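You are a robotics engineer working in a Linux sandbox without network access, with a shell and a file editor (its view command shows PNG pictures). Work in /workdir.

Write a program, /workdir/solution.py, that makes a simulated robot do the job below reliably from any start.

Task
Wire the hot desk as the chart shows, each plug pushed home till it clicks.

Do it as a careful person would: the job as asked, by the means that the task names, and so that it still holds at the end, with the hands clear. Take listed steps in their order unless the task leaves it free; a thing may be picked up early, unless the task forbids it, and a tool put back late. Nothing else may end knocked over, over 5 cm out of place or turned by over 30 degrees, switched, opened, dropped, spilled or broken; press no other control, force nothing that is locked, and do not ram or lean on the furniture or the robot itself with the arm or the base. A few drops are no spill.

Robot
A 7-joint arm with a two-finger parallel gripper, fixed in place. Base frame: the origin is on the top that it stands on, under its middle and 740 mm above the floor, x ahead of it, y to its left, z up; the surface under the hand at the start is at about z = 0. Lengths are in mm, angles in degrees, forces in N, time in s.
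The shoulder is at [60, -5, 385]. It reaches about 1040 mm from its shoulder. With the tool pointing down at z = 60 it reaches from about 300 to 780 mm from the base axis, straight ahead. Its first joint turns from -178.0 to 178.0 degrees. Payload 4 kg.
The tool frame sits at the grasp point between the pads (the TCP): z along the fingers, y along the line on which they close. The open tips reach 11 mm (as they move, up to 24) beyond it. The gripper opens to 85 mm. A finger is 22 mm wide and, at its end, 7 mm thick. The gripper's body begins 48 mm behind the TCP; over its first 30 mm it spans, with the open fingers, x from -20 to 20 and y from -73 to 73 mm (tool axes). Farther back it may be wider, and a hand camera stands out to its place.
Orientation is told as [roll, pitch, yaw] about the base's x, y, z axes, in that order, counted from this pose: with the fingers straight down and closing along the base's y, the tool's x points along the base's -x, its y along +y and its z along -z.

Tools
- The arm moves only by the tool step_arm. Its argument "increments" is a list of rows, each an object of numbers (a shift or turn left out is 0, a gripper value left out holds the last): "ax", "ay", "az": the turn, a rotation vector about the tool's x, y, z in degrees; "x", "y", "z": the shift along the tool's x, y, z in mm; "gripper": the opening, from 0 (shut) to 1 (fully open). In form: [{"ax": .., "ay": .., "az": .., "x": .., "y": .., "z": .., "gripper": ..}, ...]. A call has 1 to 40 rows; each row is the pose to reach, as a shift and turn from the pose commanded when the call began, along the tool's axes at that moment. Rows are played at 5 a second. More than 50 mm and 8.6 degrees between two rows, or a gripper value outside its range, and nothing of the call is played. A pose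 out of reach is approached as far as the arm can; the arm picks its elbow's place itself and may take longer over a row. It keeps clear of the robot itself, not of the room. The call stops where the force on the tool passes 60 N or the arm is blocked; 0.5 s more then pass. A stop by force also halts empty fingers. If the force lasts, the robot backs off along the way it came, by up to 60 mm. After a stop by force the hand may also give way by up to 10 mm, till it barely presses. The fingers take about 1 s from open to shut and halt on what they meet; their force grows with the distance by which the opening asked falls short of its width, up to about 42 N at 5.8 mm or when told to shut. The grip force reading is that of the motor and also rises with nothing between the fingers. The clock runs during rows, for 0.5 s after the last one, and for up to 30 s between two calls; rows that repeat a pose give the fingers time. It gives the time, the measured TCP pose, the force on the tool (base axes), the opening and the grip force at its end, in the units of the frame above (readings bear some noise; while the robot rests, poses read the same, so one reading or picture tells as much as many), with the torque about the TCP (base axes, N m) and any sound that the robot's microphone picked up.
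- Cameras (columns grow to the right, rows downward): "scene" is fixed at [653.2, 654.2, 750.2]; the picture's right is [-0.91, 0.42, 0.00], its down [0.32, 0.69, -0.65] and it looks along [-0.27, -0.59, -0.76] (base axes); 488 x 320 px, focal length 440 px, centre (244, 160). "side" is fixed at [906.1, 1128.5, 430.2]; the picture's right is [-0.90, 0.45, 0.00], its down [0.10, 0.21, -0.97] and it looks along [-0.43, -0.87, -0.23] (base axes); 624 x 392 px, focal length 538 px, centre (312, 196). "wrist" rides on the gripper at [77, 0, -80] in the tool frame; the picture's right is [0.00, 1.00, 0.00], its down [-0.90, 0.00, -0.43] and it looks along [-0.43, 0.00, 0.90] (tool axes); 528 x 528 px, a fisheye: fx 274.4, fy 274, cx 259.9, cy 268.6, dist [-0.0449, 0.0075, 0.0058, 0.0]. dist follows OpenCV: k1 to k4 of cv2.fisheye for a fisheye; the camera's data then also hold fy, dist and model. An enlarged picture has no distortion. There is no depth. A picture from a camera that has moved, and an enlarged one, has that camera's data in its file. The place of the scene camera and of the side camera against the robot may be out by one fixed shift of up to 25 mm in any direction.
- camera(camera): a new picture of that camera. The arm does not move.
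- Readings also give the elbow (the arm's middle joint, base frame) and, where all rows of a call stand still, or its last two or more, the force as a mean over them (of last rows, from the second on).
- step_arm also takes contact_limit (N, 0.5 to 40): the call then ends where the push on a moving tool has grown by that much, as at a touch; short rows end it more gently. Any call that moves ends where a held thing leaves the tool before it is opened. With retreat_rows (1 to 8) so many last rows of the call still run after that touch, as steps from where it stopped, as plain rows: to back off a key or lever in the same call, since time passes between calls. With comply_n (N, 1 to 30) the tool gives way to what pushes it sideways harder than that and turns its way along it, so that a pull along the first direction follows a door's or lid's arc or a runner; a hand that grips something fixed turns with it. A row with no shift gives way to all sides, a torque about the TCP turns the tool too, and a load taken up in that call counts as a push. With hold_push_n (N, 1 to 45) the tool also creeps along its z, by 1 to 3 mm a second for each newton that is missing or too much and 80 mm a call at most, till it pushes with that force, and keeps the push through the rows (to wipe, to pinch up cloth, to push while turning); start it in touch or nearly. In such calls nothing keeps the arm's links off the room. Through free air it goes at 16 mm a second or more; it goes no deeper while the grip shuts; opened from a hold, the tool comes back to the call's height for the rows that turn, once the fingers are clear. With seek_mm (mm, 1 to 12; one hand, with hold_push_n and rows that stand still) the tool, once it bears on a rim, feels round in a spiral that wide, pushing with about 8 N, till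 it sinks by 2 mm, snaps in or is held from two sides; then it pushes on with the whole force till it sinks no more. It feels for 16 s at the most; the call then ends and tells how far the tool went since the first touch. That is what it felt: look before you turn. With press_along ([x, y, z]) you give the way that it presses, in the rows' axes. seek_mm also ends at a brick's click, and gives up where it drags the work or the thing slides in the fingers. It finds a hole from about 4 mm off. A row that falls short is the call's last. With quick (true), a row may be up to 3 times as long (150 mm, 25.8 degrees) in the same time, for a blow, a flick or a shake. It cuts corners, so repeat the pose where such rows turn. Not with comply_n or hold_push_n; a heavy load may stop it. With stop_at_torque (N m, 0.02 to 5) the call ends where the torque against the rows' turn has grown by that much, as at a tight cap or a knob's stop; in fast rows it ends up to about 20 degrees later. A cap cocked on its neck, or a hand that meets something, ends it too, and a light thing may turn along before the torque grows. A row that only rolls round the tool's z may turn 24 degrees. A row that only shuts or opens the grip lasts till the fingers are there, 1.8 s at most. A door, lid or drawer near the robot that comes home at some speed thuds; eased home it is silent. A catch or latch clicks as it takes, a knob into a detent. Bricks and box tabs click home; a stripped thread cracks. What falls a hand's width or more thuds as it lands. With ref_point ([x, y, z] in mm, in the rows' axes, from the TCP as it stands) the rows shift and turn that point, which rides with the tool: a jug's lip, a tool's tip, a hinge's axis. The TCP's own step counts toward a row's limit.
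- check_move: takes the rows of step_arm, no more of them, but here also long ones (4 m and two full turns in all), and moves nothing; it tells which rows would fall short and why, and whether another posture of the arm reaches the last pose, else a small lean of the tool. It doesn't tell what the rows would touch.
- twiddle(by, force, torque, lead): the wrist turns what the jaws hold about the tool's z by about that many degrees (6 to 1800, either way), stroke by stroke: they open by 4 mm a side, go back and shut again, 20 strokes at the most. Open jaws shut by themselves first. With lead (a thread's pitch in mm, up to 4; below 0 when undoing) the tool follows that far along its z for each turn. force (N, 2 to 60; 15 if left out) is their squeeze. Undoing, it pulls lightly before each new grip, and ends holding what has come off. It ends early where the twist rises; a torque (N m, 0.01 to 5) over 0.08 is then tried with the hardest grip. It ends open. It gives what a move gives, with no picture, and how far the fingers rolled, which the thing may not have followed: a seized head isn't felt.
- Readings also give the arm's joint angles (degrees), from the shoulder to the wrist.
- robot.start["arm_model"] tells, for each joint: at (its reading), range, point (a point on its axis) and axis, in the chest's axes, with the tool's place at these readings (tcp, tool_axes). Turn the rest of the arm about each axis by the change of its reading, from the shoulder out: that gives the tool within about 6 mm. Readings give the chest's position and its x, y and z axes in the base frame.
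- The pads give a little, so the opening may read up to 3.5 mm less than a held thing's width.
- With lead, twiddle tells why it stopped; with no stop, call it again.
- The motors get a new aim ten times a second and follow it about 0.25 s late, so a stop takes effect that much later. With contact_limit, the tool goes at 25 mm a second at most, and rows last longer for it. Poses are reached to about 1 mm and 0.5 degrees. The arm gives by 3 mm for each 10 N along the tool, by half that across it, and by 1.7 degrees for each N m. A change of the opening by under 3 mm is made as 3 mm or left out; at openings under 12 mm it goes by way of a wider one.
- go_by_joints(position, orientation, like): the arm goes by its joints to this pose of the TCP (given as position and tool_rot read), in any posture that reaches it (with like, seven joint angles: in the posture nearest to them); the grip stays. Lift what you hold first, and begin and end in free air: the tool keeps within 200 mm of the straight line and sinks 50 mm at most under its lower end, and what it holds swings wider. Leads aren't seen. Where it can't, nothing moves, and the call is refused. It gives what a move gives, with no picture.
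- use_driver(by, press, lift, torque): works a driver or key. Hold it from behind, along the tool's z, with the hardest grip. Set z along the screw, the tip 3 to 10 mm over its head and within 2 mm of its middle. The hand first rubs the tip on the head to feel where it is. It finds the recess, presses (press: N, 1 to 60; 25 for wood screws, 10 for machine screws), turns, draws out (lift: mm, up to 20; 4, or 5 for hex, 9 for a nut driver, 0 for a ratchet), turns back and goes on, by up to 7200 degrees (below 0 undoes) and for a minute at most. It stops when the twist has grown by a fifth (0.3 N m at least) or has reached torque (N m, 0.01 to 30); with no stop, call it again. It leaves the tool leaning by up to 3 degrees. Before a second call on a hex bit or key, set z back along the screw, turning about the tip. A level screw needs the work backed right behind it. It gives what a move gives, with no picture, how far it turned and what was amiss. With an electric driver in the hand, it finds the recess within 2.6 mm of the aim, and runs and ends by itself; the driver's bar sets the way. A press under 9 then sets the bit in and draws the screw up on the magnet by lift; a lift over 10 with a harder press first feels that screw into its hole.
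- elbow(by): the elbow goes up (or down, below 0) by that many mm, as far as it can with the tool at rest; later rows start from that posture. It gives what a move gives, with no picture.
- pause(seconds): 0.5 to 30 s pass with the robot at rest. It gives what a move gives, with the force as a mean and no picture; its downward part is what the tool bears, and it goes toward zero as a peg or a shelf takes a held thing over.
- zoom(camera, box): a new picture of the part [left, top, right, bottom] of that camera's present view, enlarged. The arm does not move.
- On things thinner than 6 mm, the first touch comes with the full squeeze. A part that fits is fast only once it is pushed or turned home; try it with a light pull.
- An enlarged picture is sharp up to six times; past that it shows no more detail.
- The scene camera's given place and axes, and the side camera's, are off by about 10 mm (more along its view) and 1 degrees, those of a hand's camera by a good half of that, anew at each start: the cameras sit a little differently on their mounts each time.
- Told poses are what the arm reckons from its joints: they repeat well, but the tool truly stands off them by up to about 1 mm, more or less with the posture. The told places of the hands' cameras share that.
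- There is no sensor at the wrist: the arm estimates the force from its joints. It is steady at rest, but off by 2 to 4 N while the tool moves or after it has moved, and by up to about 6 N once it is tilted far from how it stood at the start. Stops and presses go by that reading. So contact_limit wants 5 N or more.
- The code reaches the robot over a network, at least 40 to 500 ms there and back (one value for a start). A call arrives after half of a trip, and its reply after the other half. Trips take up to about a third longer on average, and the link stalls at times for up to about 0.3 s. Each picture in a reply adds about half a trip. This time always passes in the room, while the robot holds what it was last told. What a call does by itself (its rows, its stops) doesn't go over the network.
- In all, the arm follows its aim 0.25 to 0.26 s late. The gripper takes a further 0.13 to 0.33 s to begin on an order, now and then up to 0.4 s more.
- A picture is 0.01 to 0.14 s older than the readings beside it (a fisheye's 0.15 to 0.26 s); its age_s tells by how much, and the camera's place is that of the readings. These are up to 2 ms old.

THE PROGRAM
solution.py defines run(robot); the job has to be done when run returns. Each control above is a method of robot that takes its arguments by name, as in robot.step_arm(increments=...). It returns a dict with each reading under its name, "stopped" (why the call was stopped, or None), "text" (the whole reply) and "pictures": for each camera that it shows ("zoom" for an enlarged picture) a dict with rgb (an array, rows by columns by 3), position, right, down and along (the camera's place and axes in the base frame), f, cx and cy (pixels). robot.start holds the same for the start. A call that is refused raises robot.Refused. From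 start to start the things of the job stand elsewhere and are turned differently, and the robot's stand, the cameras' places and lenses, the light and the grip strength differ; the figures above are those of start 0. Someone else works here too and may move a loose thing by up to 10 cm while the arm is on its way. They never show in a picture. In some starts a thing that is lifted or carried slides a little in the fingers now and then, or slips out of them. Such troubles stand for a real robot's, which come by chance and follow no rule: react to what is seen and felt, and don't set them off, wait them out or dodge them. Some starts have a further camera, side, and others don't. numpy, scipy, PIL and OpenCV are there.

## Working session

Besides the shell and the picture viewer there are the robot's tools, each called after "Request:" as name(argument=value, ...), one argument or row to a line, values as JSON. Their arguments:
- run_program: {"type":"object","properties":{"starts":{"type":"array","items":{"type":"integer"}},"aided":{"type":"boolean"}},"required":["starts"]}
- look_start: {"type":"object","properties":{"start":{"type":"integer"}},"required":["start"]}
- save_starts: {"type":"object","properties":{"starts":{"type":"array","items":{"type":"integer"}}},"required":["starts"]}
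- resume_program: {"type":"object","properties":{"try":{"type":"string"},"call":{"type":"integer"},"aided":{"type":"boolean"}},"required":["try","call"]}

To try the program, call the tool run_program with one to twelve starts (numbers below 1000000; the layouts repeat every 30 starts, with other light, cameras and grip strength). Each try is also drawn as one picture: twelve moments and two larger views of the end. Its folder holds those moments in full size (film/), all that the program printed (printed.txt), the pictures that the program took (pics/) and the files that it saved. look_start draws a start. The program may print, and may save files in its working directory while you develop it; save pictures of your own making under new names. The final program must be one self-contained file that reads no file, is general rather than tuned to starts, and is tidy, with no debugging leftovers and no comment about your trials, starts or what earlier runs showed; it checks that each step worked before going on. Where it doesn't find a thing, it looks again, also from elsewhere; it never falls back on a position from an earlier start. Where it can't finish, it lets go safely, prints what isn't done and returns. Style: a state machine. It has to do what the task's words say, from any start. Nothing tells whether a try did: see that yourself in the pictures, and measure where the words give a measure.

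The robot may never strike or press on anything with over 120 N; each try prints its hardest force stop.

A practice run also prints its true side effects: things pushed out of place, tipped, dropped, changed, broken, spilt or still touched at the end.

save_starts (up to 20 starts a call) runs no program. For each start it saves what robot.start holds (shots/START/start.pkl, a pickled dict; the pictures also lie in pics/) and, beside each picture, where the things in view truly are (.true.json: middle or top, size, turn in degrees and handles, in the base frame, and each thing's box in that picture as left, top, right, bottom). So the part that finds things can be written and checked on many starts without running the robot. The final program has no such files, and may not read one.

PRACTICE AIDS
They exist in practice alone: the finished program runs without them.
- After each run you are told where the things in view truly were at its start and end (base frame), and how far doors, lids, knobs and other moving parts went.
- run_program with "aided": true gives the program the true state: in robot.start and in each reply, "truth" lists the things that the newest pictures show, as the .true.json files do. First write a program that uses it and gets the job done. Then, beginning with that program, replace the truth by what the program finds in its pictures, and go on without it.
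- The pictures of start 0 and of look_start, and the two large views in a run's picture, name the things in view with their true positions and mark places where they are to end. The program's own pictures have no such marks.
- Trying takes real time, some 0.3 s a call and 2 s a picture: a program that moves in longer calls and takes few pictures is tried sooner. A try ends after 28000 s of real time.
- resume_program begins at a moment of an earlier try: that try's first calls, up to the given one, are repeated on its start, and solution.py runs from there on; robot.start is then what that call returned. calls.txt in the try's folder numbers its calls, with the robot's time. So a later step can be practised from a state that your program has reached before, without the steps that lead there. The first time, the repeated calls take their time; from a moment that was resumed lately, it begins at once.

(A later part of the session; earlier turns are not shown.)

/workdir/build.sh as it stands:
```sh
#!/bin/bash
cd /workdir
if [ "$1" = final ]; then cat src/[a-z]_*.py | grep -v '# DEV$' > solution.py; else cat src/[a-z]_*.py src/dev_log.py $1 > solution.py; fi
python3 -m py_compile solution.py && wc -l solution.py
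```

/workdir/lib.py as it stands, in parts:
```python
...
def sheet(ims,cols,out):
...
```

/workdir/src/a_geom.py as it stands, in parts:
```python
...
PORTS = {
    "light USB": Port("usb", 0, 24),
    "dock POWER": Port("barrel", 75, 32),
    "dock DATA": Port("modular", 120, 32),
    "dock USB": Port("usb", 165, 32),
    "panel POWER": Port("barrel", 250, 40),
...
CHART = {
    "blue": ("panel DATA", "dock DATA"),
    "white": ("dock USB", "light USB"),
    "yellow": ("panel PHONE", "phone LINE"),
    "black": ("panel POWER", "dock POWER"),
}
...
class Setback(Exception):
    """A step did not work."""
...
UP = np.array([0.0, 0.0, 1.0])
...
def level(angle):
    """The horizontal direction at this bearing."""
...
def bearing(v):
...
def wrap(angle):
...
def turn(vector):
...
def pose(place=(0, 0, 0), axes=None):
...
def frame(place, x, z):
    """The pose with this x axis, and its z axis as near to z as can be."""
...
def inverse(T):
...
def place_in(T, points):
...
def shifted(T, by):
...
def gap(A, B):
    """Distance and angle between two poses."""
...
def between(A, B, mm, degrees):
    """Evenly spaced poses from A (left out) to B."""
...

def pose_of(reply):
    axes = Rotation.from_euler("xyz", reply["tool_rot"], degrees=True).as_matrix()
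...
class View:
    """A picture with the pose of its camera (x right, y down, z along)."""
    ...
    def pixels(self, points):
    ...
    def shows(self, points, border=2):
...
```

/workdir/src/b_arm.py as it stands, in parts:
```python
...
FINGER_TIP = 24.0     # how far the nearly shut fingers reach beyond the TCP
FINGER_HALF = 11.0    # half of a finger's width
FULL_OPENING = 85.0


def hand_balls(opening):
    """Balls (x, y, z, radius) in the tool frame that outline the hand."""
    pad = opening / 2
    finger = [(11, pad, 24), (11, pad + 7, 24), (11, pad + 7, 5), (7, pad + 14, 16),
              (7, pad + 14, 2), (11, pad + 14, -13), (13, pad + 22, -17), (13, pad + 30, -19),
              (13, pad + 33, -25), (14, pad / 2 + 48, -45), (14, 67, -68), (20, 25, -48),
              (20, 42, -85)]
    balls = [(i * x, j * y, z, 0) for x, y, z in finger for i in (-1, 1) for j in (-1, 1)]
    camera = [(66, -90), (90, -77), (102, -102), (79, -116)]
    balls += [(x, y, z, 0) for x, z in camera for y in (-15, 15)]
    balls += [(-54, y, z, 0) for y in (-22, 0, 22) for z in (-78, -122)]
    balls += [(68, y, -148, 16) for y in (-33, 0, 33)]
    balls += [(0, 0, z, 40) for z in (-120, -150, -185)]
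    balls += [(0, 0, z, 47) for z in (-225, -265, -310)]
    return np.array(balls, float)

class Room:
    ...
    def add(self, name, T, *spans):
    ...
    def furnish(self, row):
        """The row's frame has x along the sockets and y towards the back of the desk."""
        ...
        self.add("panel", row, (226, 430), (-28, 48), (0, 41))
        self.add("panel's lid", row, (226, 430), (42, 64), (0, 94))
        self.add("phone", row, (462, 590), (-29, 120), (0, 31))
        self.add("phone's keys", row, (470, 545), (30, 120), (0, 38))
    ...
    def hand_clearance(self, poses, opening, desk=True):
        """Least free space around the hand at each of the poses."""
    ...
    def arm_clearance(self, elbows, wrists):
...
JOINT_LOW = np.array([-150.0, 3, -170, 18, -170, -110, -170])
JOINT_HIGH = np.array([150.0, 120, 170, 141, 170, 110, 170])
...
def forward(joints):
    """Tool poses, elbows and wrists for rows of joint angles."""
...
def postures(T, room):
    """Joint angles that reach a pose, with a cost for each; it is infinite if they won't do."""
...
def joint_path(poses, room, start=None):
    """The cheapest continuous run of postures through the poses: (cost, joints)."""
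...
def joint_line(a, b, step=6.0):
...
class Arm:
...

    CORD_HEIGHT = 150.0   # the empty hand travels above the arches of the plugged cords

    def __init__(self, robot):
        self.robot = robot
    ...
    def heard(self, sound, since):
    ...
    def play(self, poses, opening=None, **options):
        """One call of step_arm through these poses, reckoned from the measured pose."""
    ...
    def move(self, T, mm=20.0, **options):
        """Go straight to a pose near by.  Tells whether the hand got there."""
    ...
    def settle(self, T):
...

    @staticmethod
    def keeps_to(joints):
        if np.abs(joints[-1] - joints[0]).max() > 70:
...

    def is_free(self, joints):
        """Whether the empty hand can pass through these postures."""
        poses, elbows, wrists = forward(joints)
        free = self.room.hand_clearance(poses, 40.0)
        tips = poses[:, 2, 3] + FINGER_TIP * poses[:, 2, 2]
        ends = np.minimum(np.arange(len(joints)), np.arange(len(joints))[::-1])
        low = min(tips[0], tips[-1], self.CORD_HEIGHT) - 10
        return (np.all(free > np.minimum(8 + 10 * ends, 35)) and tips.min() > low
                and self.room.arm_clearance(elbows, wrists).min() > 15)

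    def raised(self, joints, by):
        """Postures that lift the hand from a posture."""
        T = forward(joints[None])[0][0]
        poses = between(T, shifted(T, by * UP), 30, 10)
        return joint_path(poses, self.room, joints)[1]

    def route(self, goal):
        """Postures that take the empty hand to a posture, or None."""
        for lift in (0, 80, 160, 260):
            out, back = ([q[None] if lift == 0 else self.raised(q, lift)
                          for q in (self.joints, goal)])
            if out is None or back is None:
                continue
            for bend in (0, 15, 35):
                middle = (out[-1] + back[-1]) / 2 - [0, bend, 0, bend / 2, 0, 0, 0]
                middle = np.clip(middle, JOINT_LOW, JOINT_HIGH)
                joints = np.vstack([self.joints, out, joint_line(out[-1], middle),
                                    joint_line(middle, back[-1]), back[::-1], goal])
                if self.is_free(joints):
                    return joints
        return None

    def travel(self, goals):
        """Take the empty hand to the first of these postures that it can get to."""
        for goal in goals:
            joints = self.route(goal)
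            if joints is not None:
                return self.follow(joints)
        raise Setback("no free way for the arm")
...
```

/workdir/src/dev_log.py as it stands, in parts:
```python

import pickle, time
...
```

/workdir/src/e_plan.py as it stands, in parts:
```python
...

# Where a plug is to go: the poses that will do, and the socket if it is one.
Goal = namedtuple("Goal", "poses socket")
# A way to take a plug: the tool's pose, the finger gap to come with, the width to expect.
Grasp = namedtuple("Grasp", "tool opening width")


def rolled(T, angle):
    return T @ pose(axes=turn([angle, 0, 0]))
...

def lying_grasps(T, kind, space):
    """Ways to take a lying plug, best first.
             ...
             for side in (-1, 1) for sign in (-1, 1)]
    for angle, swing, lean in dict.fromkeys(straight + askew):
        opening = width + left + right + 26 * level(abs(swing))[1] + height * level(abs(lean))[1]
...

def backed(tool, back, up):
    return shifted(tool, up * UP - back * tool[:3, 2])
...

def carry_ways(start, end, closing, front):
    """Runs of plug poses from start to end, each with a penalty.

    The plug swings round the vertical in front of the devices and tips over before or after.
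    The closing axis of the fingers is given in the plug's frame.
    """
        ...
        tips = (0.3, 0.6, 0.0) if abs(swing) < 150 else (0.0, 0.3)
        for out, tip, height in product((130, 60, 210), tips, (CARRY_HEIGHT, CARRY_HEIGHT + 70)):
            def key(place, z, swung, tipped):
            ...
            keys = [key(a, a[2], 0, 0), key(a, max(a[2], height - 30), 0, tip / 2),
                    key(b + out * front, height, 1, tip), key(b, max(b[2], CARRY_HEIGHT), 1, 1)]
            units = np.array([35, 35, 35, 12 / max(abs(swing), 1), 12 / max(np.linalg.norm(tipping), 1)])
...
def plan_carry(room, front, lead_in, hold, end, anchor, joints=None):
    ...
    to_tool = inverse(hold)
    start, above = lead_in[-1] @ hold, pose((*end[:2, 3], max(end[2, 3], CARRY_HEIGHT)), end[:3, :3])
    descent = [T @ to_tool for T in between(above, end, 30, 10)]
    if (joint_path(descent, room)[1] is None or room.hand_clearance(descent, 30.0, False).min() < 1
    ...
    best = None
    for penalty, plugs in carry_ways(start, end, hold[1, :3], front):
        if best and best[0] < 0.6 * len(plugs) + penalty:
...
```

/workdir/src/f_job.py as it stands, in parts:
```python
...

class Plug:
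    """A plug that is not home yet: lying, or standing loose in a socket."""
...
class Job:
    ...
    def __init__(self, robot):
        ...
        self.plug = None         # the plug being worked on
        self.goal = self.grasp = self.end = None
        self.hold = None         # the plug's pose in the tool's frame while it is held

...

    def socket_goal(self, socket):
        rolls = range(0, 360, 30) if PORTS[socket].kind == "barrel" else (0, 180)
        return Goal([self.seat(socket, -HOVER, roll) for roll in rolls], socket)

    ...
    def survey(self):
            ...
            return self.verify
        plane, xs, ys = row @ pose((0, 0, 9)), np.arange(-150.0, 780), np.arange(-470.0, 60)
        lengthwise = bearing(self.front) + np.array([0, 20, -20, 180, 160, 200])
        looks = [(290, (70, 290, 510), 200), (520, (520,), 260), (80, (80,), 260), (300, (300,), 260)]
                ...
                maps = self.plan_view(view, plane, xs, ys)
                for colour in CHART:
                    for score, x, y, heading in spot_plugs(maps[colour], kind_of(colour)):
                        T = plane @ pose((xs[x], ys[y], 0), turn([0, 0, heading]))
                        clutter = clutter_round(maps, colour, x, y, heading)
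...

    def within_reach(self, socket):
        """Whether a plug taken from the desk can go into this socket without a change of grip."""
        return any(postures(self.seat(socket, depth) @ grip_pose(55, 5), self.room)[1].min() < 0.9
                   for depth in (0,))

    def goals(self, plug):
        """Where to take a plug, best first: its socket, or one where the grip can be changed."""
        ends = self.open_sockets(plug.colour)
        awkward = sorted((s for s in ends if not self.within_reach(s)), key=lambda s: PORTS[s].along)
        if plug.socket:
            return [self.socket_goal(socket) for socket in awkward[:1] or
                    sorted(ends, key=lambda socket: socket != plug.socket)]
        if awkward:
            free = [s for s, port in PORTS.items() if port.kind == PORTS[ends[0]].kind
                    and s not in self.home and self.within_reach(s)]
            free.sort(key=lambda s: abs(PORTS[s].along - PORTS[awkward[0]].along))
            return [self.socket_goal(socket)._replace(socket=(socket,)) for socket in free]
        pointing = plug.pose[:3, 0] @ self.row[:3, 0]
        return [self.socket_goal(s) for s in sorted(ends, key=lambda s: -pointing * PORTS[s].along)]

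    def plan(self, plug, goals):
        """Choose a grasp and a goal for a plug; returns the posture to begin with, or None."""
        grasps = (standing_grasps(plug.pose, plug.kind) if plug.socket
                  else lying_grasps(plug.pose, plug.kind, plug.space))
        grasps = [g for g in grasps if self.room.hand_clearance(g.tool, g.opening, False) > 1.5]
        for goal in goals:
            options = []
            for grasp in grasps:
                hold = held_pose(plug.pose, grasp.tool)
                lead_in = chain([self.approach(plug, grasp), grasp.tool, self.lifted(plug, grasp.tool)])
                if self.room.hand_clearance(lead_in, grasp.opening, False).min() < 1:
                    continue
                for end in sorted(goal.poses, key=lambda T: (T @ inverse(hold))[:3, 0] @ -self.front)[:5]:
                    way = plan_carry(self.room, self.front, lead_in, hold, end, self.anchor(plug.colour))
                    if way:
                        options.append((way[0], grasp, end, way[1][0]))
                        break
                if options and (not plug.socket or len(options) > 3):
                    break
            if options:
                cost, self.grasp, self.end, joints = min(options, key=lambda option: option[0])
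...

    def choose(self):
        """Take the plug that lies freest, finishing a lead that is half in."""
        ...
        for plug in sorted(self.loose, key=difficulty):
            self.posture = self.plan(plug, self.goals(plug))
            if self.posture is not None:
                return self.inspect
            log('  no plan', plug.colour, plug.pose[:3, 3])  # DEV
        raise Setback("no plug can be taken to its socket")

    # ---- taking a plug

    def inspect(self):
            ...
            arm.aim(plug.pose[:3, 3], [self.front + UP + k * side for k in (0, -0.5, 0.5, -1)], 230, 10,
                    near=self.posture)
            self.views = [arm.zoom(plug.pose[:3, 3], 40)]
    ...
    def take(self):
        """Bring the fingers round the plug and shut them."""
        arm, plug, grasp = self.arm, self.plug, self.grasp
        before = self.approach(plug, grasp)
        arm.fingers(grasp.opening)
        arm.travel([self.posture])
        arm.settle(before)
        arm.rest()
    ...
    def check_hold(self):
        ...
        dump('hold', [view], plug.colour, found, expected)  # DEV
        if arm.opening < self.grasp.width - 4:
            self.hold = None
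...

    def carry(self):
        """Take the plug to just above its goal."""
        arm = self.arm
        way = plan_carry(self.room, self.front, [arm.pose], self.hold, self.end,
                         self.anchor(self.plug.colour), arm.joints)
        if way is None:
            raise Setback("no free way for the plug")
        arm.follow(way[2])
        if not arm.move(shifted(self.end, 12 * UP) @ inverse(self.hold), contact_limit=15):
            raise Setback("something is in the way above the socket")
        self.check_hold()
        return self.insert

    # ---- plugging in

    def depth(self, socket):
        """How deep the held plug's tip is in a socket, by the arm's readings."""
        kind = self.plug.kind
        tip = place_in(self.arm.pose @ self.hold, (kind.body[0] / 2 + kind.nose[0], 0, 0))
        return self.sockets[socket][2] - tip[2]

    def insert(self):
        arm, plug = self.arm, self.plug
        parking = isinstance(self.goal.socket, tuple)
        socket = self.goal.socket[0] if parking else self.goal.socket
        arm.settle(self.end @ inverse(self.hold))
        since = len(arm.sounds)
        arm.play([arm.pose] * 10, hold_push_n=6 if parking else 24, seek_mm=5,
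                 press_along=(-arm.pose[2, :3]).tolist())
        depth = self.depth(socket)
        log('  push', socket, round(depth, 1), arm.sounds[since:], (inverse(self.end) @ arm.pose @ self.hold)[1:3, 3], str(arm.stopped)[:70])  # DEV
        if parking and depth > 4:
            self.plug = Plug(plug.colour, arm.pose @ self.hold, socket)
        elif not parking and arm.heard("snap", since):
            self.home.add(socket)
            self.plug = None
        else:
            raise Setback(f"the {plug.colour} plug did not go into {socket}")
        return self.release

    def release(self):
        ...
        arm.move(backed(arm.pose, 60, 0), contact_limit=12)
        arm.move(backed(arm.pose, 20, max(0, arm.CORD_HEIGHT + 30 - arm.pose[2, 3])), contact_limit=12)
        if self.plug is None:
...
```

```bash
cd /workdir && cat >> lib.py <<'E'
def log(*a): print(*a)
def dump(*a): pass
class FakeRobot:
    class Refused(Exception): pass
    def __init__(s,st): s.start=pickle.load(open(f'/workdir/shots/{st}/start.pkl','rb'))
def mock(st,x,y,b):
    j=Job(FakeRobot(st)); j.row=frame((x,y,0),level(b),UP); j.room.furnish(j.row); j.front=-j.row[:3,1]
    j.sockets={n:place_in(j.row,(p.along,0,p.height)) for n,p in PORTS.items()}
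    return j
def why(room,T,opening,desk=False):
    balls=hand_balls(opening); P=place_in(T,balls[:,:3]); out=[]
    for n,(A,m,h) in room.boxes.items():
        b=np.abs((P-m)@A)-h; d=np.linalg.norm(np.maximum(b,0),axis=1)+np.minimum(b.max(axis=1),0)-balls[:,3]
        out.append((round(d.min(),1),n,balls[d.argmin()].round().tolist()))
    return min(out)
def truth_plugs(st):
    T={}
    for f in glob.glob(f'/workdir/shots/{st}/pics/*.true.json'):
        for t in json.load(open(f))['things']:
            if 'plug' in t['name']: T[tuple(t['centre'])]=t
    return [Plug(t['name'].split()[0],frame(t['centre'],level(t['yaw']+90),UP)) for t in T.values()]
E
cat > t3.py <<'E'
from lib import *
R=pickle.load(open('rows.pkl','rb')); print({k:np.round(v,1).tolist() for k,v in R.items()})
j=mock(21,286,384,0)
p=Plug('yellow',j.seat('panel SPARE',8),'panel SPARE')
for g in standing_grasps(p.pose,p.kind):
    hold=held_pose(p.pose,g.tool); E=j.seat('phone LINE',0)@inverse(hold)
    print(g.tool[:3,2].round(2),why(j.room,g.tool,g.opening),postures(g.tool,j.room)[1].min().round(1),'|',why(j.room,E,30),postures(E,j.room)[1].min().round(1))
E
python3 t3.py
```

```text
{0: [2.2, 706.9, 234.9, 225.0], 1: [2.2, 290.0, 379.9, 1.0], 2: [2.2, 676.9, 276.9, 225.0], 3: [1.5, 704.6, 247.4, 227.0], 4: [2.2, 262.0, 405.4, 0.5], 5: [2.1, 256.0, 377.9, 1.0], 6: [2.0, 672.1, 206.1, 225.0], 7: [2.3, 306.0, 374.0, 0.0], 8: [2.5, 689.8, 156.4, 224.0], 9: [2.0, 672.9, 280.9, 225.0], 10: [2.0, 738.1, 207.6, 225.5], 11: [2.3, 710.9, 234.9, 225.0], 12: [2.2, 634.1, 155.6, 225.5], 13: [2.0, 744.9, 202.9, 225.0], 14: [2.4, 290.0, 378.0, 0.0], 15: [1.9, 286.0, 359.0, 0.5], 16: [2.3, 655.0, 210.6, 223.5], 17: [2.1, 298.0, 396.0, 0.0], 18: [2.1, 672.1, 266.1, 225.0], 19: [2.3, 276.0, 407.0, 0.5], 20: [2.1,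 284.0, 383.4, 0.5], 21: [2.0, 248.0, 394.0, 0.0], 22: [2.3, 676.1, 268.1, 225.0], 23: [2.1, 744.1, 178.1, 225.0], 24: [2.4, 292.0, 388.0, 0.0], 25: [2.2, 280.0, 385.0, 0.5], 26: [1.8, 660.6, 271.0, 226.5], 27: [2.3, 668.9, 208.9, 225.0], 28: [2.1, 304.0, 386.0, 0.0], 29: [2.3, 650.9, 244.9, 225.0]}
[ 0.    0.5  -0.87] (np.float64(7.0), 'panel', [11.0, -16.0, 24.0, 0.0]) 0.0 | (np.float64(15.0), 'phone', [11.0, -15.0, 24.0, 0.0]) inf
[ 0.5   0.   -0.87] (np.float64(-4.6), "panel's lid", [13.0, 48.0, -25.0, 0.0]) 0.0 | (np.float64(11.3), "phone's keys", [11.0, 22.0, 24.0, 0.0]) 0.0
[ 0.   -0.5  -0.87] (np.float64(-34.4), 'chart 1', [102.0, -15.0, -102.0, 0.0]) inf | (np.float64(-36.4), 'chart 1', [102.0, -15.0, -102.0, 0.0]) inf
[-0.5  -0.   -0.87] (np.float64(-0.2), "panel's lid", [13.0, -44.0, -19.0, 0.0]) inf | (np.float64(11.3), "phone's keys", [11.0, -22.0, 24.0, 0.0]) inf
[ 0.    0.26 -0.97] (np.float64(7.0), 'panel', [11.0, -16.0, 24.0, 0.0]) 0.0 | (np.float64(15.0), 'phone', [11.0, -15.0, 24.0, 0.0]) inf
[ 0.26  0.   -0.97] (np.float64(-2.5), "panel's lid", [13.0, 44.0, -19.0, 0.0]) 0.0 | (np.float64(11.3), "phone's keys", [11.0, 22.0, 24.0, 0.0]) inf
[ 0.   -0.26 -0.97] (np.float64(-9.5), 'chart 1', [90.0, -15.0, -77.0, 0.0]) inf | (np.float64(-9.5), 'chart 1', [90.0, -15.0, -77.0, 0.0]) inf
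[-0.26 -0.   -0.97] (np.float64(-2.5), "panel's lid", [13.0, -44.0, -19.0, 0.0]) inf | (np.float64(11.3), "phone's keys", [11.0, -22.0, 24.0, 0.0]) inf
[ 0.  0. -1.] (np.float64(7.0), 'panel', [-11.0, -16.0, 24.0, 0.0]) inf | (np.float64(15.0), 'phone', [-11.0, -15.0, 24.0, 0.0]) inf
[ 0.  0. -1.] (np.float64(-2.5), "panel's lid", [-13.0, 44.0, -19.0, 0.0]) inf | (np.float64(11.3), "phone's keys", [-11.0, 22.0, 24.0, 0.0]) inf
[ 0. -0. -1.] (np.float64(7.0), 'panel', [-11.0, -16.0, 24.0, 0.0]) inf | (np.float64(12.0), 'chart 1', [90.0, -15.0, -77.0, 0.0]) inf
[-0. -0. -1.] (np.float64(-2.5), "panel's lid", [-13.0, -44.0, -19.0, 0.0]) inf | (np.float64(11.3), "phone's keys", [-11.0, -22.0, 24.0, 0.0]) inf
[ 0.    0.64 -0.77] (np.float64(7.0), 'panel', [11.0, -16.0, 24.0, 0.0]) 0.0 | (np.float64(15.0), 'phone', [11.0, -15.0, 24.0, 0.0]) inf
[ 0.64  0.   -0.77] (np.float64(-5.5), "panel's lid", [13.0, 48.0, -25.0, 0.0]) 0.0 | (np.float64(11.3), "phone's keys", [11.0, 22.0, 24.0, 0.0]) 0.0
[ 0.   -0.64 -0.77] (np.float64(-62.5), 'chart 3', [0.0, 0.0, -265.0, 47.0]) inf | (np.float64(-64.5), 'chart 3', [0.0, 0.0, -265.0, 47.0]) inf
[-0.64 -0.   -0.77] (np.float64(2.4), "panel's lid", [-13.0, -44.0, -19.0, 0.0]) inf | (np.float64(11.3), "phone's keys", [11.0, -22.0, 24.0, 0.0]) inf
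```

```bash
cd /workdir && cat > t4.py <<'E'
from lib import *
k=pickle.load(open('runs/011_start12/keep.pkl','rb')); row=k['row']
def load(f):
    d=json.load(open(f+'.json')); d['rgb']=np.array(Image.open(f+'.png').convert('RGB')); return View(d)
ims=[]
for f in sorted(glob.glob('runs/012_start21/pics/0[0-4]*_zoom.png')):
    v=load(f[:-4]); row=frame((286.18,384.45,0.9),level(0),UP)
    if not v.shows(place_in(row,(330,50,70))) or v.focal[0]<700: continue
    im=cv2.resize(np.clip(v.rgb*1.6,0,255).astype(np.uint8),None,fx=1,fy=1)
    for (y,z),c in (((44,40),(255,0,0)),((44,92),(0,255,0)),((60,92),(0,0,255))):
        a,b=v.pixels(place_in(row,[(226,y,z),(430,y,z)])); cv2.line(im,tuple(a.astype(int)),tuple(b.astype(int)),c,1)
    ims.append(im); print(f,place_in(inverse(row),v.eye))
sheet(ims[:6],3,'v/c.png')
E
python3 t4.py
```

```text
runs/012_start21/pics/016_zoom.png [ 375.02 -178.15  325.7 ]
runs/012_start21/pics/022_zoom.png [280.22 -34.65 358.  ]
runs/012_start21/pics/030_zoom.png [209.92 -65.05 361.1 ]
```

View /workdir/v/c.png

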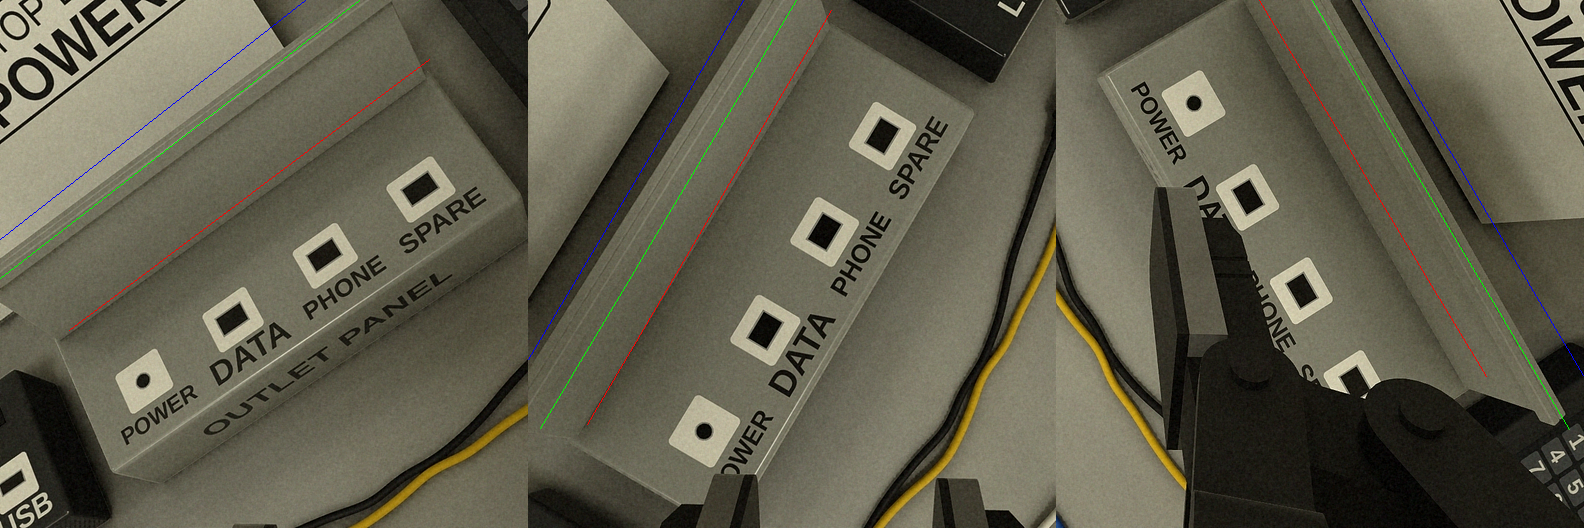

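```bash
cd /workdir && python3 - <<'E'
s=open('src/b_arm.py').read()
s=s.replace('''        self.add("panel's lid", row, (226, 430), (42, 64), (0, 94))
''','''        self.add("panel's lid", row, (226, 430), (42, 55), (0, 64))
        self.add("top of the lid", row, (226, 430), (48, 58), (0, 86))
''')
a=s.index('    def is_free'); b=s.index('    def travel')
s=s[:a]+'''    def is_free(self, joints):
        """Whether the empty hand can cross the desk through these postures."""
        poses, elbows, wrists = forward(joints)
        free = self.room.hand_clearance(poses, 40.0)
        tips = tip_height(poses)
        ends = np.minimum(np.arange(len(joints)), np.arange(len(joints))[::-1])
        return (np.all(free > np.minimum(min(free[0], free[-1]) - 2 + 4 * ends, 30))
                and tips.min() > min(tips[0], tips[-1], CORD_HEIGHT) - 10
                and self.room.arm_clearance(elbows, wrists).min() > 15)

    def raised(self, joints, height):
        """Postures that lift the finger tips from a posture to a height, or None."""
        T = forward(joints[None])[0][0]
        if tip_height(T) > height - 5:
            return joints[None]
        for out in ways_out(T, height):
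            poses = chain([T, out])
            free = self.room.hand_clearance(poses, 30.0)
            path = joint_path(poses, self.room, joints)[1]
            if path is not None and free.min() > min(free[0] - 2, 15):
                return path
        return None

    def route(self, goal):
        """Postures that take the empty hand to a posture, or None."""
        for height in (CORD_HEIGHT, 230, 320, 420, 80, 0):
            out, back = self.raised(self.joints, height), self.raised(goal, height)
            if out is None or back is None:
                continue
            for bend in (0, 15, 35):
                middle = (out[-1] + back[-1]) / 2 - [0, bend, 0, bend / 2, 0, 0, 0]
                middle = np.clip(middle, JOINT_LOW, JOINT_HIGH)
                across = np.vstack([joint_line(out[-1], middle), joint_line(middle, back[-1])])
                if self.is_free(across):
                    return np.vstack([out, across, back[::-1], goal])
        return None

'''+s[b:]
s=s.replace('''    CORD_HEIGHT = 150.0   # the empty hand travels above the arches of the plugged cords

''','')
s=s.replace('''FULL_OPENING = 85.0
''','''FULL_OPENING = 85.0
CORD_HEIGHT = 150.0   # the empty hand travels above the arches of the plugged cords


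def tip_height(tools):
    return tools[..., 2, 3] + FINGER_TIP * tools[..., 2, 2]


def backed(tool, back, up):
    return shifted(tool, up * UP - back * tool[:3, 2])


def ways_out(tool, height):
    """Poses with the finger tips at a height that lie above or behind a pose of the tool."""
    rise = max(0.0, height - tip_height(tool))
    backs = [backed(tool, share * rise, 0) for share in (0.4, 1.0, 0.0, 1.5)]
    return [backed(T, 0, max(0.0, height - tip_height(T))) for T in backs]
''')
open('src/b_arm.py','w').write(s)
s=open('src/e_plan.py').read()
a=s.index('def backed'); b=s.index('def carry_ways')
s=s[:a]+s[b:]
open('src/e_plan.py','w').write(s)
s=open('src/a_geom.py').read()
s=s.replace('''def pose_of(reply):''','''def chain(keys):
    """Closely spaced poses through these."""
    return keys[:1] + [T for A, B in zip(keys, keys[1:]) for T in between(A, B, 30, 10)]


def pose_of(reply):''')
open('src/a_geom.py','w').write(s)
s=open('src/f_job.py').read()
a=s.index('    def plan(self'); b=s.index('    @staticmethod\n    def approach')
s=s[:a]+'''    def way_in(self, plug, grasp):
        """Tool poses from above the cords down to just before a grasp, or None."""
        before = self.approach(plug, grasp)
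        if self.room.hand_clearance([before, grasp.tool], grasp.opening, False).min() > 1.5:
            for entry in ways_out(before, CORD_HEIGHT):
                poses = chain([entry, before])
                if (self.room.hand_clearance(poses, grasp.opening).min() > 1.5
                        and joint_path(poses + [grasp.tool], self.room)[1] is not None):
                    return poses
        return None

    def plan(self, plug, goals):
        """Choose a grasp and a goal for a plug; returns the postures that lead to it, or None."""
        grasps = (standing_grasps(plug.pose, plug.kind) if plug.socket
                  else lying_grasps(plug.pose, plug.kind, plug.space))
        grasps = [(grasp, way) for grasp in grasps if (way := self.way_in(plug, grasp))]
        for goal in goals:
            options = []
            for grasp, way_in in grasps:
                hold = held_pose(plug.pose, grasp.tool)
                lead_in = way_in + chain([grasp.tool, self.lifted(plug, grasp.tool)])
                for end in sorted(goal.poses, key=lambda T: (T @ inverse(hold))[:3, 0] @ -self.front)[:5]:
                    way = plan_carry(self.room, self.front, lead_in, hold, end, self.anchor(plug.colour))
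                    if way:
                        options.append((way[0], grasp, end, way[1][:len(way_in)]))
                        break
                if options and (not plug.socket or len(options) > 3):
                    break
            if options:
                cost, self.grasp, self.end, joints = min(options, key=lambda option: option[0])
                self.plug, self.goal = plug, goal
                log('  plan', plug.colour, goal.socket, round(cost, 1), 'tool z', self.row[:3, :3].T @ self.grasp.tool[:3, 2], joints[-1].round())  # DEV
                return joints
        return None

'''+s[b:]
s=s.replace("near=self.posture)","near=self.posture[0])").replace('''        arm.travel([self.posture])
''','''        arm.travel(self.posture[:1])
        arm.follow(self.posture)
''').replace("max(0, arm.CORD_HEIGHT + 30 - arm.pose[2, 3])","max(0, CORD_HEIGHT - tip_height(arm.pose))")
open('src/f_job.py','w').write(s)
E
./build.sh; cat > t3.py <<'E'
from lib import *
import lib
R=pickle.load(open('rows.pkl','rb')); R[21]=(0,286,384,0)
lib.log=lambda *a:None
for st in map(int,sys.argv[1:]):
    j=mock(st,*R[st][1:]); t=time.time()
    out=[]
    for p in truth_plugs(st):
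        r=j.plan(p,j.goals(p)); l=place_in(inverse(j.row),p.pose[:3,3])
        if r is None: out.append(f'{p.colour} {l[:2].round()} NONE')
        else:
            a=np.degrees(np.arccos(-j.grasp.tool[2,2]))
            if abs(a-55)>1 or abs(j.grasp.tool[2,1])>.01 or abs(j.grasp.tool[:3,1]@p.pose[:3,0])>.01: out.append(f'{p.colour} {l[:2].round()} a={a:.0f}')
    print(st,[s for s in PORTS if not j.within_reach(s)],out,round(time.time()-t,1))
E
python3 t3.py $(seq 0 14) > /tmp/o1 & python3 t3.py $(seq 15 29) > /tmp/o2; wait; cat /tmp/o1 /tmp/o2
```

```text
1454 solution.py
0 ['panel SPARE', 'phone LINE'] ['blue [  98. -245.] a=48', 'yellow [ 259. -153.] a=55', 'yellow [652. -55.] a=58', 'black [464. -55.] a=58'] 8.7
1 ['phone LINE'] ['yellow [ 226. -119.] a=30', 'yellow [625. -52.] a=56', 'black [ 93. -60.] a=56'] 7.1
2 ['panel SPARE', 'phone LINE'] ['black [136. -69.] a=56'] 9.3
3 ['panel SPARE', 'phone LINE'] ['blue [ 133. -186.] a=42', 'white [ 120. -247.] a=42', 'yellow [ 193. -131.] a=48', 'black [ 97. -45.] NONE'] 8.5
4 ['phone LINE'] ['yellow [ 236. -165.] a=45', 'black [ 117. -123.] a=48'] 7.7
5 ['phone LINE'] ['yellow [ 245. -119.] a=45', 'black [225. -56.] a=50'] 9.0
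6 ['panel PHONE', 'panel SPARE', 'phone LINE'] ['blue [ 130. -279.] a=56', 'blue [ 530. -216.] a=55', 'yellow [ 169. -107.] a=42', 'yellow [572. -64.] a=55', 'black [ 31. -76.] a=42', 'black [431. -49.] NONE'] 5.7
7 ['phone LINE'] ['blue [ 141. -328.] a=48', 'yellow [ 129. -113.] a=48', 'black [ 27. -71.] a=55'] 7.8
8 ['panel PHONE', 'panel SPARE', 'phone LINE'] ['blue [  45. -300.] a=48', 'yellow [ 155. -108.] a=48', 'black [ 78. -68.] a=56', 'black [478. -44.] NONE'] 7.7
9 ['panel SPARE', 'phone LINE'] ['yellow [ 172. -103.] a=45', 'black [145. -49.] NONE'] 6.4
10 ['phone LINE'] ['blue [ 109. -238.] a=48', 'yellow [631. -57.] a=56', 'black [ 73. -68.] a=56', 'black [475. -53.] NONE'] 5.0
11 ['panel SPARE', 'phone LINE'] ['blue [ -80. -127.] NONE', 'white [ 119. -261.] a=48', 'yellow [612. -59.] a=55', 'black [118. -77.] a=42', 'black [519. -66.] a=55'] 4.2
12 ['panel DATA', 'panel PHONE', 'panel SPARE', 'phone LINE'] ['blue [  46. -223.] a=56', 'yellow [ 118. -118.] a=55', 'black [132. -86.] a=56'] 5.3
13 ['phone LINE'] ['yellow [552. -59.] a=56'] 5.4
14 ['phone LINE'] ['black [129. -76.] a=48'] 6.2
15 ['phone LINE'] ['yellow [179. -93.] a=48', 'black [148. -45.] NONE'] 8.6
16 ['panel PHONE', 'panel SPARE', 'phone LINE'] ['blue [  97. -281.] a=56', 'yellow [607. -22.] NONE', 'black [ 49. -40.] NONE', 'black [450. -25.] NONE'] 5.3
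17 ['phone LINE'] ['black [161. -77.] a=42'] 5.5
18 ['panel SPARE', 'phone LINE'] ['yellow [ 135. -122.] a=48', 'yellow [536. -62.] a=42', 'black [ 16. -67.] a=56', 'black [417. -58.] a=58'] 6.5
19 ['phone LINE'] ['yellow [ 186. -170.] a=42'] 5.8
20 ['phone LINE'] ['blue [ 145. -301.] a=48', 'yellow [ 247. -120.] a=30', 'black [448. -59.] a=56'] 9.4
21 ['phone LINE'] ['white [-44. -60.] a=48', 'yellow [175. -80.] a=42', 'black [  82. -117.] a=48', 'black [479. -66.] a=42'] 8.3
22 ['panel SPARE', 'phone LINE'] ['yellow [ 222. -105.] a=30', 'black [446. -74.] a=48'] 7.2
23 ['phone LINE'] ['yellow [ 185. -129.] a=55'] 7.6
24 ['phone LINE'] ['yellow [ 205. -123.] a=42', 'black [137. -69.] a=48'] 5.8
25 ['phone LINE'] [] 9.5
26 ['panel SPARE', 'phone LINE'] ['blue [ -85. -176.] NONE', 'white [ -89. -132.] NONE', 'yellow [ 163. -185.] a=30', 'yellow [535. -68.] a=33'] 23.2
27 ['panel PHONE', 'panel SPARE', 'phone LINE'] ['yellow [ 140. -190.] a=56', 'black [109. -49.] NONE', 'black [510. -65.] a=56'] 6.4
28 ['phone LINE'] ['yellow [ 203. -121.] a=30', 'yellow [602. -61.] a=56', 'black [128. -72.] a=42'] 9.8
29 ['panel PHONE', 'panel SPARE', 'phone LINE'] ['blue [  58. -265.] a=48', 'white [  83. -185.] a=42', 'yellow [ 187. -120.] a=47', 'black [ 52. -71.] a=55'] 8.2
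```

```bash
cd /workdir && python3 - <<'E'
s=open('src/e_plan.py').read()
s=s.replace('''# Where a plug is to go: the poses that will do, and the socket if it is one.
Goal = namedtuple("Goal", "poses socket")
''','''# Where a plug is to go: the poses that will do, the socket (None for a place on the desk),
# and whether the plug is to stay there.
Goal = namedtuple("Goal", "poses socket final")
''').replace('''Grasp = namedtuple("Grasp", "tool opening width")
''','''Grasp = namedtuple("Grasp", "tool opening width")
# One pick and carry: the postures lead from above the cords to just before the grasp.
Plan = namedtuple("Plan", "grasp postures goal end")
''')
s=s.replace("def lying_grasps(T, kind, space):","def lying_grasps(T, kind, space, any_way):")
s=s.replace("dict.fromkeys(straight + askew):","dict.fromkeys(straight + askew if any_way else straight):")
s=s.replace("def carry_ways(start, end, closing, front):","def carry_ways(start, end, closing, detours):")
s=s.replace("    The plug swings round the vertical in front of the devices and tips over before or after.\n","    The plug swings round the vertical on its way to a detour, and tips over before or after.\n")
s=s.replace("for out, tip, height in product((130, 60, 210), tips, (CARRY_HEIGHT, CARRY_HEIGHT + 70)):","for out, tip, height in product(detours, tips, (end[2, 3], end[2, 3] + 70)):")
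s=s.replace("key(b + out * front, height, 1, tip), key(b, max(b[2], CARRY_HEIGHT), 1, 1)]","key(b + out, height, 1, tip), key(b, b[2], 1, 1)]")
s=s.replace('''    start, above = lead_in[-1] @ hold, pose((*end[:2, 3], max(end[2, 3], CARRY_HEIGHT)), end[:3, :3])
''','''    to_socket = end[2, 3] > 30
    detours = [out * front for out in ((130, 60, 210) if to_socket else (0, 60))]
    start = lead_in[-1] @ hold
    above = pose((*end[:2, 3], CARRY_HEIGHT if to_socket else 60), end[:3, :3])
''').replace("carry_ways(start, end, hold[1, :3], front)","carry_ways(start, above, hold[1, :3], detours)")
open('src/e_plan.py','w').write(s)

s=open('src/f_job.py').read()
s=s.replace('''        self.goal = self.grasp = self.end = None
''','''        self.plan = None
        self.maps = None         # the last survey's likeness maps
''')
s=s.replace('''    def socket_goal(self, socket):
        rolls = range(0, 360, 30) if PORTS[socket].kind == "barrel" else (0, 180)
        return Goal([self.seat(socket, -HOVER, roll) for roll in rolls], socket)''','''    def socket_goal(self, socket, final=True):
        rolls = range(0, 360, 30) if PORTS[socket].kind == "barrel" else (0, 180)
        return Goal([self.seat(socket, -HOVER, roll) for roll in rolls], socket, final)''')
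s=s.replace('''        plane, xs, ys = row @ pose((0, 0, 9)), np.arange(-150.0, 780), np.arange(-470.0, 60)
''','''        plane, xs, ys = row @ pose((0, 0, 9)), DESK_ALONG, DESK_ACROSS
        self.maps = dict.fromkeys(CHART, 0)
''').replace('''                for colour in CHART:
                    for score, x, y''','''                for colour in CHART:
                    self.maps[colour] = np.maximum(self.maps[colour], maps[colour])
                    for score, x, y''')
s=s.replace('''class Plug:''','''# The part of the desk where leads are looked for, in the row's frame.
DESK_ALONG, DESK_ACROSS = np.arange(-150.0, 780), np.arange(-470.0, 60)


class Plug:''')
a=s.index('    def within_reach'); b=s.index('    def way_in')
s=s[:a]+'''    def within_reach(self, socket):
        """Whether a plug taken from the desk can go into this socket without a change of grip."""
        return postures(self.seat(socket, 0) @ grip_pose(55, 5), self.room)[1].min() < 0.9

    def awkward_sockets(self, colour):
        """The lead's open sockets that need a change of grip; they are filled first."""
        return sorted((s for s in self.open_sockets(colour) if not self.within_reach(s)),
                      key=lambda s: PORTS[s].along)

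    def goals(self, plug):
        """Where to take a plug, best first: its socket, or one where the grip can be changed."""
        ends, awkward = self.open_sockets(plug.colour), self.awkward_sockets(plug.colour)
        if plug.socket:
            ends = awkward[:1] or sorted(ends, key=lambda socket: socket != plug.socket)
        elif awkward:
            free = [s for s, port in PORTS.items() if port.kind == PORTS[ends[0]].kind
                    and s not in self.home and self.within_reach(s)]
            free.sort(key=lambda s: abs(PORTS[s].along - PORTS[awkward[0]].along))
            return [self.socket_goal(socket, final=False) for socket in free]
        else:
            ends.sort(key=lambda s: -PORTS[s].along * (plug.pose[:3, 0] @ self.row[:3, 0]))
        return [self.socket_goal(socket) for socket in ends]

    def desk_goals(self, plug):
        """Free places on the desk from which the plug could be taken to its socket."""
        here = inverse(self.row) @ plug.pose
        heading, anchor = bearing(here[:3, 0]), self.anchor(plug.colour)
        places = []
        for x, y, way in product(range(40, 600, 40), (-110, -150, -190, -240), (0, -30, 180, 210)):
            T = self.row @ pose((x, y, plug.kind.body[2] / 2), turn([0, 0, way]))
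            pull = 0 if anchor is None else np.linalg.norm(T[:3, 3] - anchor)
            if pull < CORD_REACH - 30 and gap(T, plug.pose)[0] > 35:
                clutter = clutter_round(self.maps, plug.colour, x - DESK_ALONG[0], y - DESK_ACROSS[0], way)
                places.append((gap(T, plug.pose)[0] / 100 + abs(wrap(way - heading)) / 60
                               + 20 * clutter, T))
        found = 0
        for _, T in sorted(places, key=lambda place: place[0])[:40]:
            laid = Plug(plug.colour, T)
            if found < 3 and self.make_plan(laid, self.goals(laid), False):
                found += 1
                yield Goal([rolled(T, roll) for roll in (0, 90, 180, 270)], None, False)

'''+s[b:]
a=s.index('    def plan(self'); b=s.index('    @staticmethod\n    def approach')
s=s[:a]+'''    def ends(self, goal, hold):
        """The poses of a goal that suit a grip, best first."""
        if goal.socket:
            return sorted(goal.poses, key=lambda T: (T @ inverse(hold))[:3, 0] @ -self.front)[:5]
        return [shifted(max(goal.poses, key=lambda T: (T @ inverse(hold))[2, 0]), 3 * UP)]

    def make_plan(self, plug, goals, any_way):
        """Choose a grasp and a goal for a plug: a Plan, or None."""
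        grasps = (standing_grasps(plug.pose, plug.kind) if plug.socket
                  else lying_grasps(plug.pose, plug.kind, plug.space, any_way))
        grasps = [(grasp, way) for grasp in grasps if (way := self.way_in(plug, grasp))]
        for goal in goals if grasps else ():
            options = []
            for grasp, way_in in grasps:
                hold = held_pose(plug.pose, grasp.tool)
                lead_in = way_in + chain([grasp.tool, self.lifted(plug, grasp.tool)])
                for end in self.ends(goal, hold):
                    way = plan_carry(self.room, self.front, lead_in, hold, end, self.anchor(plug.colour))
                    if way:
                        options.append((way[0], Plan(grasp, way[1][:len(way_in)], goal, end)))
                        break
                if options and (not plug.socket or len(options) > 3):
                    break
            if options:
                return min(options, key=lambda option: option[0])[1]
        return None

    def any_plan(self, plug):
        """A plan for a plug, by way of a better place on the desk if need be."""
        return (self.make_plan(plug, self.goals(plug), False)
                or self.make_plan(plug, self.desk_goals(plug), True))

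'''+s[b:]
a=s.index('    def choose(self'); b=s.index('    # ---- taking a plug')
s=s[:a]+'''    def difficulty(self, plug):
        ends, awkward = self.open_sockets(plug.colour), self.awkward_sockets(plug.colour)
        tried = sum(np.linalg.norm(plug.pose[:3, 3] - place) < 30 for place in self.failures)
        here = inverse(self.row) @ plug.pose
        score = 6 * plug.clutter + 2 * tried + len(ends) - here[1, 3] / 500
        if awkward:
            towards = PORTS[awkward[0]].along - np.mean([PORTS[s].along for s in ends])
            score -= 0.4 if here[0, 0] * towards < 0 else 0.8
        return score

    def choose(self):
        """Take the plug that lies freest, finishing first a lead that is half in."""
        options = [(self.difficulty(plug) + 0.9 * detour, detour, plug)
                   for plug in self.loose for detour in (False, True)]
        for _, detour, plug in sorted(options, key=lambda option: option[0]):
            goals = self.desk_goals(plug) if detour else self.goals(plug)
            self.plug, self.plan = plug, self.make_plan(plug, goals, detour)
            if self.plan:
                return self.inspect
            log('  no plan', detour, plug.colour, plug.pose[:3, 3])  # DEV
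        raise Setback("no plug can be taken to its socket")

'''+s[b:]
s=s.replace("near=self.posture[0]","near=self.plan.postures[0]")
s=s.replace('''        self.posture = self.plan(plug, self.goals(plug))
        if self.posture is None:
            raise Setback(f"the {plug.colour} plug cannot be taken as it lies")
''','''        self.plan = self.any_plan(plug)
        if self.plan is None:
            raise Setback(f"the {plug.colour} plug cannot be taken as it lies")
        log('  plan', plug.colour, self.plan.goal[1:], 'tool z', self.row[:3, :3].T @ self.plan.grasp.tool[:3, 2], self.plan.postures[-1].round())  # DEV
''')
s=s.replace("arm, plug, grasp = self.arm, self.plug, self.grasp","arm, plug, grasp = self.arm, self.plug, self.plan.grasp").replace("self.posture[:1]","self.plan.postures[:1]").replace("arm.follow(self.posture)","arm.follow(self.plan.postures)").replace("self.grasp.width","self.plan.grasp.width")
a=s.index('    def carry(self')
s=s[:a]+'''    def carry(self):
        """Take the plug to just above its goal."""
        arm, end = self.arm, self.plan.end
        way = plan_carry(self.room, self.front, [arm.pose], self.hold, end,
                         self.anchor(self.plug.colour), arm.joints)
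        if way is None:
            raise Setback("no free way for the plug")
        arm.follow(way[2])
        if not arm.move(shifted(end, 12 * UP) @ inverse(self.hold), contact_limit=15):
            raise Setback("something is in the way above the goal")
        self.check_hold()
        return self.insert if self.plan.goal.socket else self.lay_down

    def lay_down(self):
        """Lower the held plug until it rests, to take it anew."""
        arm = self.arm
        arm.move(shifted(self.plan.end, -2 * UP) @ inverse(self.hold), contact_limit=6)
        self.plug = None
        return self.release

    # ---- plugging in

    def depth(self, socket):
        """How deep the held plug's tip is in a socket, by the arm's readings."""
        kind = self.plug.kind
        tip = place_in(self.arm.pose @ self.hold, (kind.body[0] / 2 + kind.nose[0], 0, 0))
        return self.sockets[socket][2] - tip[2]

    def insert(self):
        """Feel for the socket and push the plug home, or just stand it there."""
        arm, plug, (_, socket, final) = self.arm, self.plug, self.plan.goal
        arm.settle(self.plan.end @ inverse(self.hold))
        since = len(arm.sounds)
        arm.play([arm.pose] * 10, hold_push_n=24 if final else 6, seek_mm=5,
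                 press_along=(-arm.pose[2, :3]).tolist())
        depth = self.depth(socket)
        log('  push', socket, round(depth, 1), arm.sounds[since:], (inverse(self.plan.end) @ arm.pose @ self.hold)[1:3, 3], str(arm.stopped)[17:70])  # DEV
        if final and arm.heard("snap", since):
            self.home.add(socket)
            self.plug = None
        elif not final and depth > 4:
            self.plug = Plug(plug.colour, arm.pose @ self.hold, socket)
        else:
            raise Setback(f"the {plug.colour} plug did not go into {socket}")
        return self.release

    def withdraw(self):
        """Draw the open fingers back and up, clear of the cords."""
        arm = self.arm
        for back in (60, 30, 0):
            T = backed(arm.pose, back, 0)
            if self.room.hand_clearance(T, arm.opening) > 3 and arm.move(T, contact_limit=12):
                break
        for T in ways_out(arm.pose, CORD_HEIGHT):
            if joint_path(chain([arm.pose, T]), self.room)[1] is not None:
                arm.move(T, contact_limit=12)
                break

    def release(self):
        self.arm.fingers(self.plan.grasp.width + 14)
        self.hold = None
        self.withdraw()
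        if self.plug is None:
            return self.survey
        self.plan = self.any_plan(self.plug)
        if self.plan is None:
            raise Setback("the standing plug cannot be taken again")
        return self.inspect

    def verify(self):
        return None

    def recover(self):
        return None

    def give_up(self):
        pass


def run(robot):
    Job(robot).run()
'''
open('src/f_job.py','w').write(s)
E
./build.sh
```

```text
1517 solution.py
```

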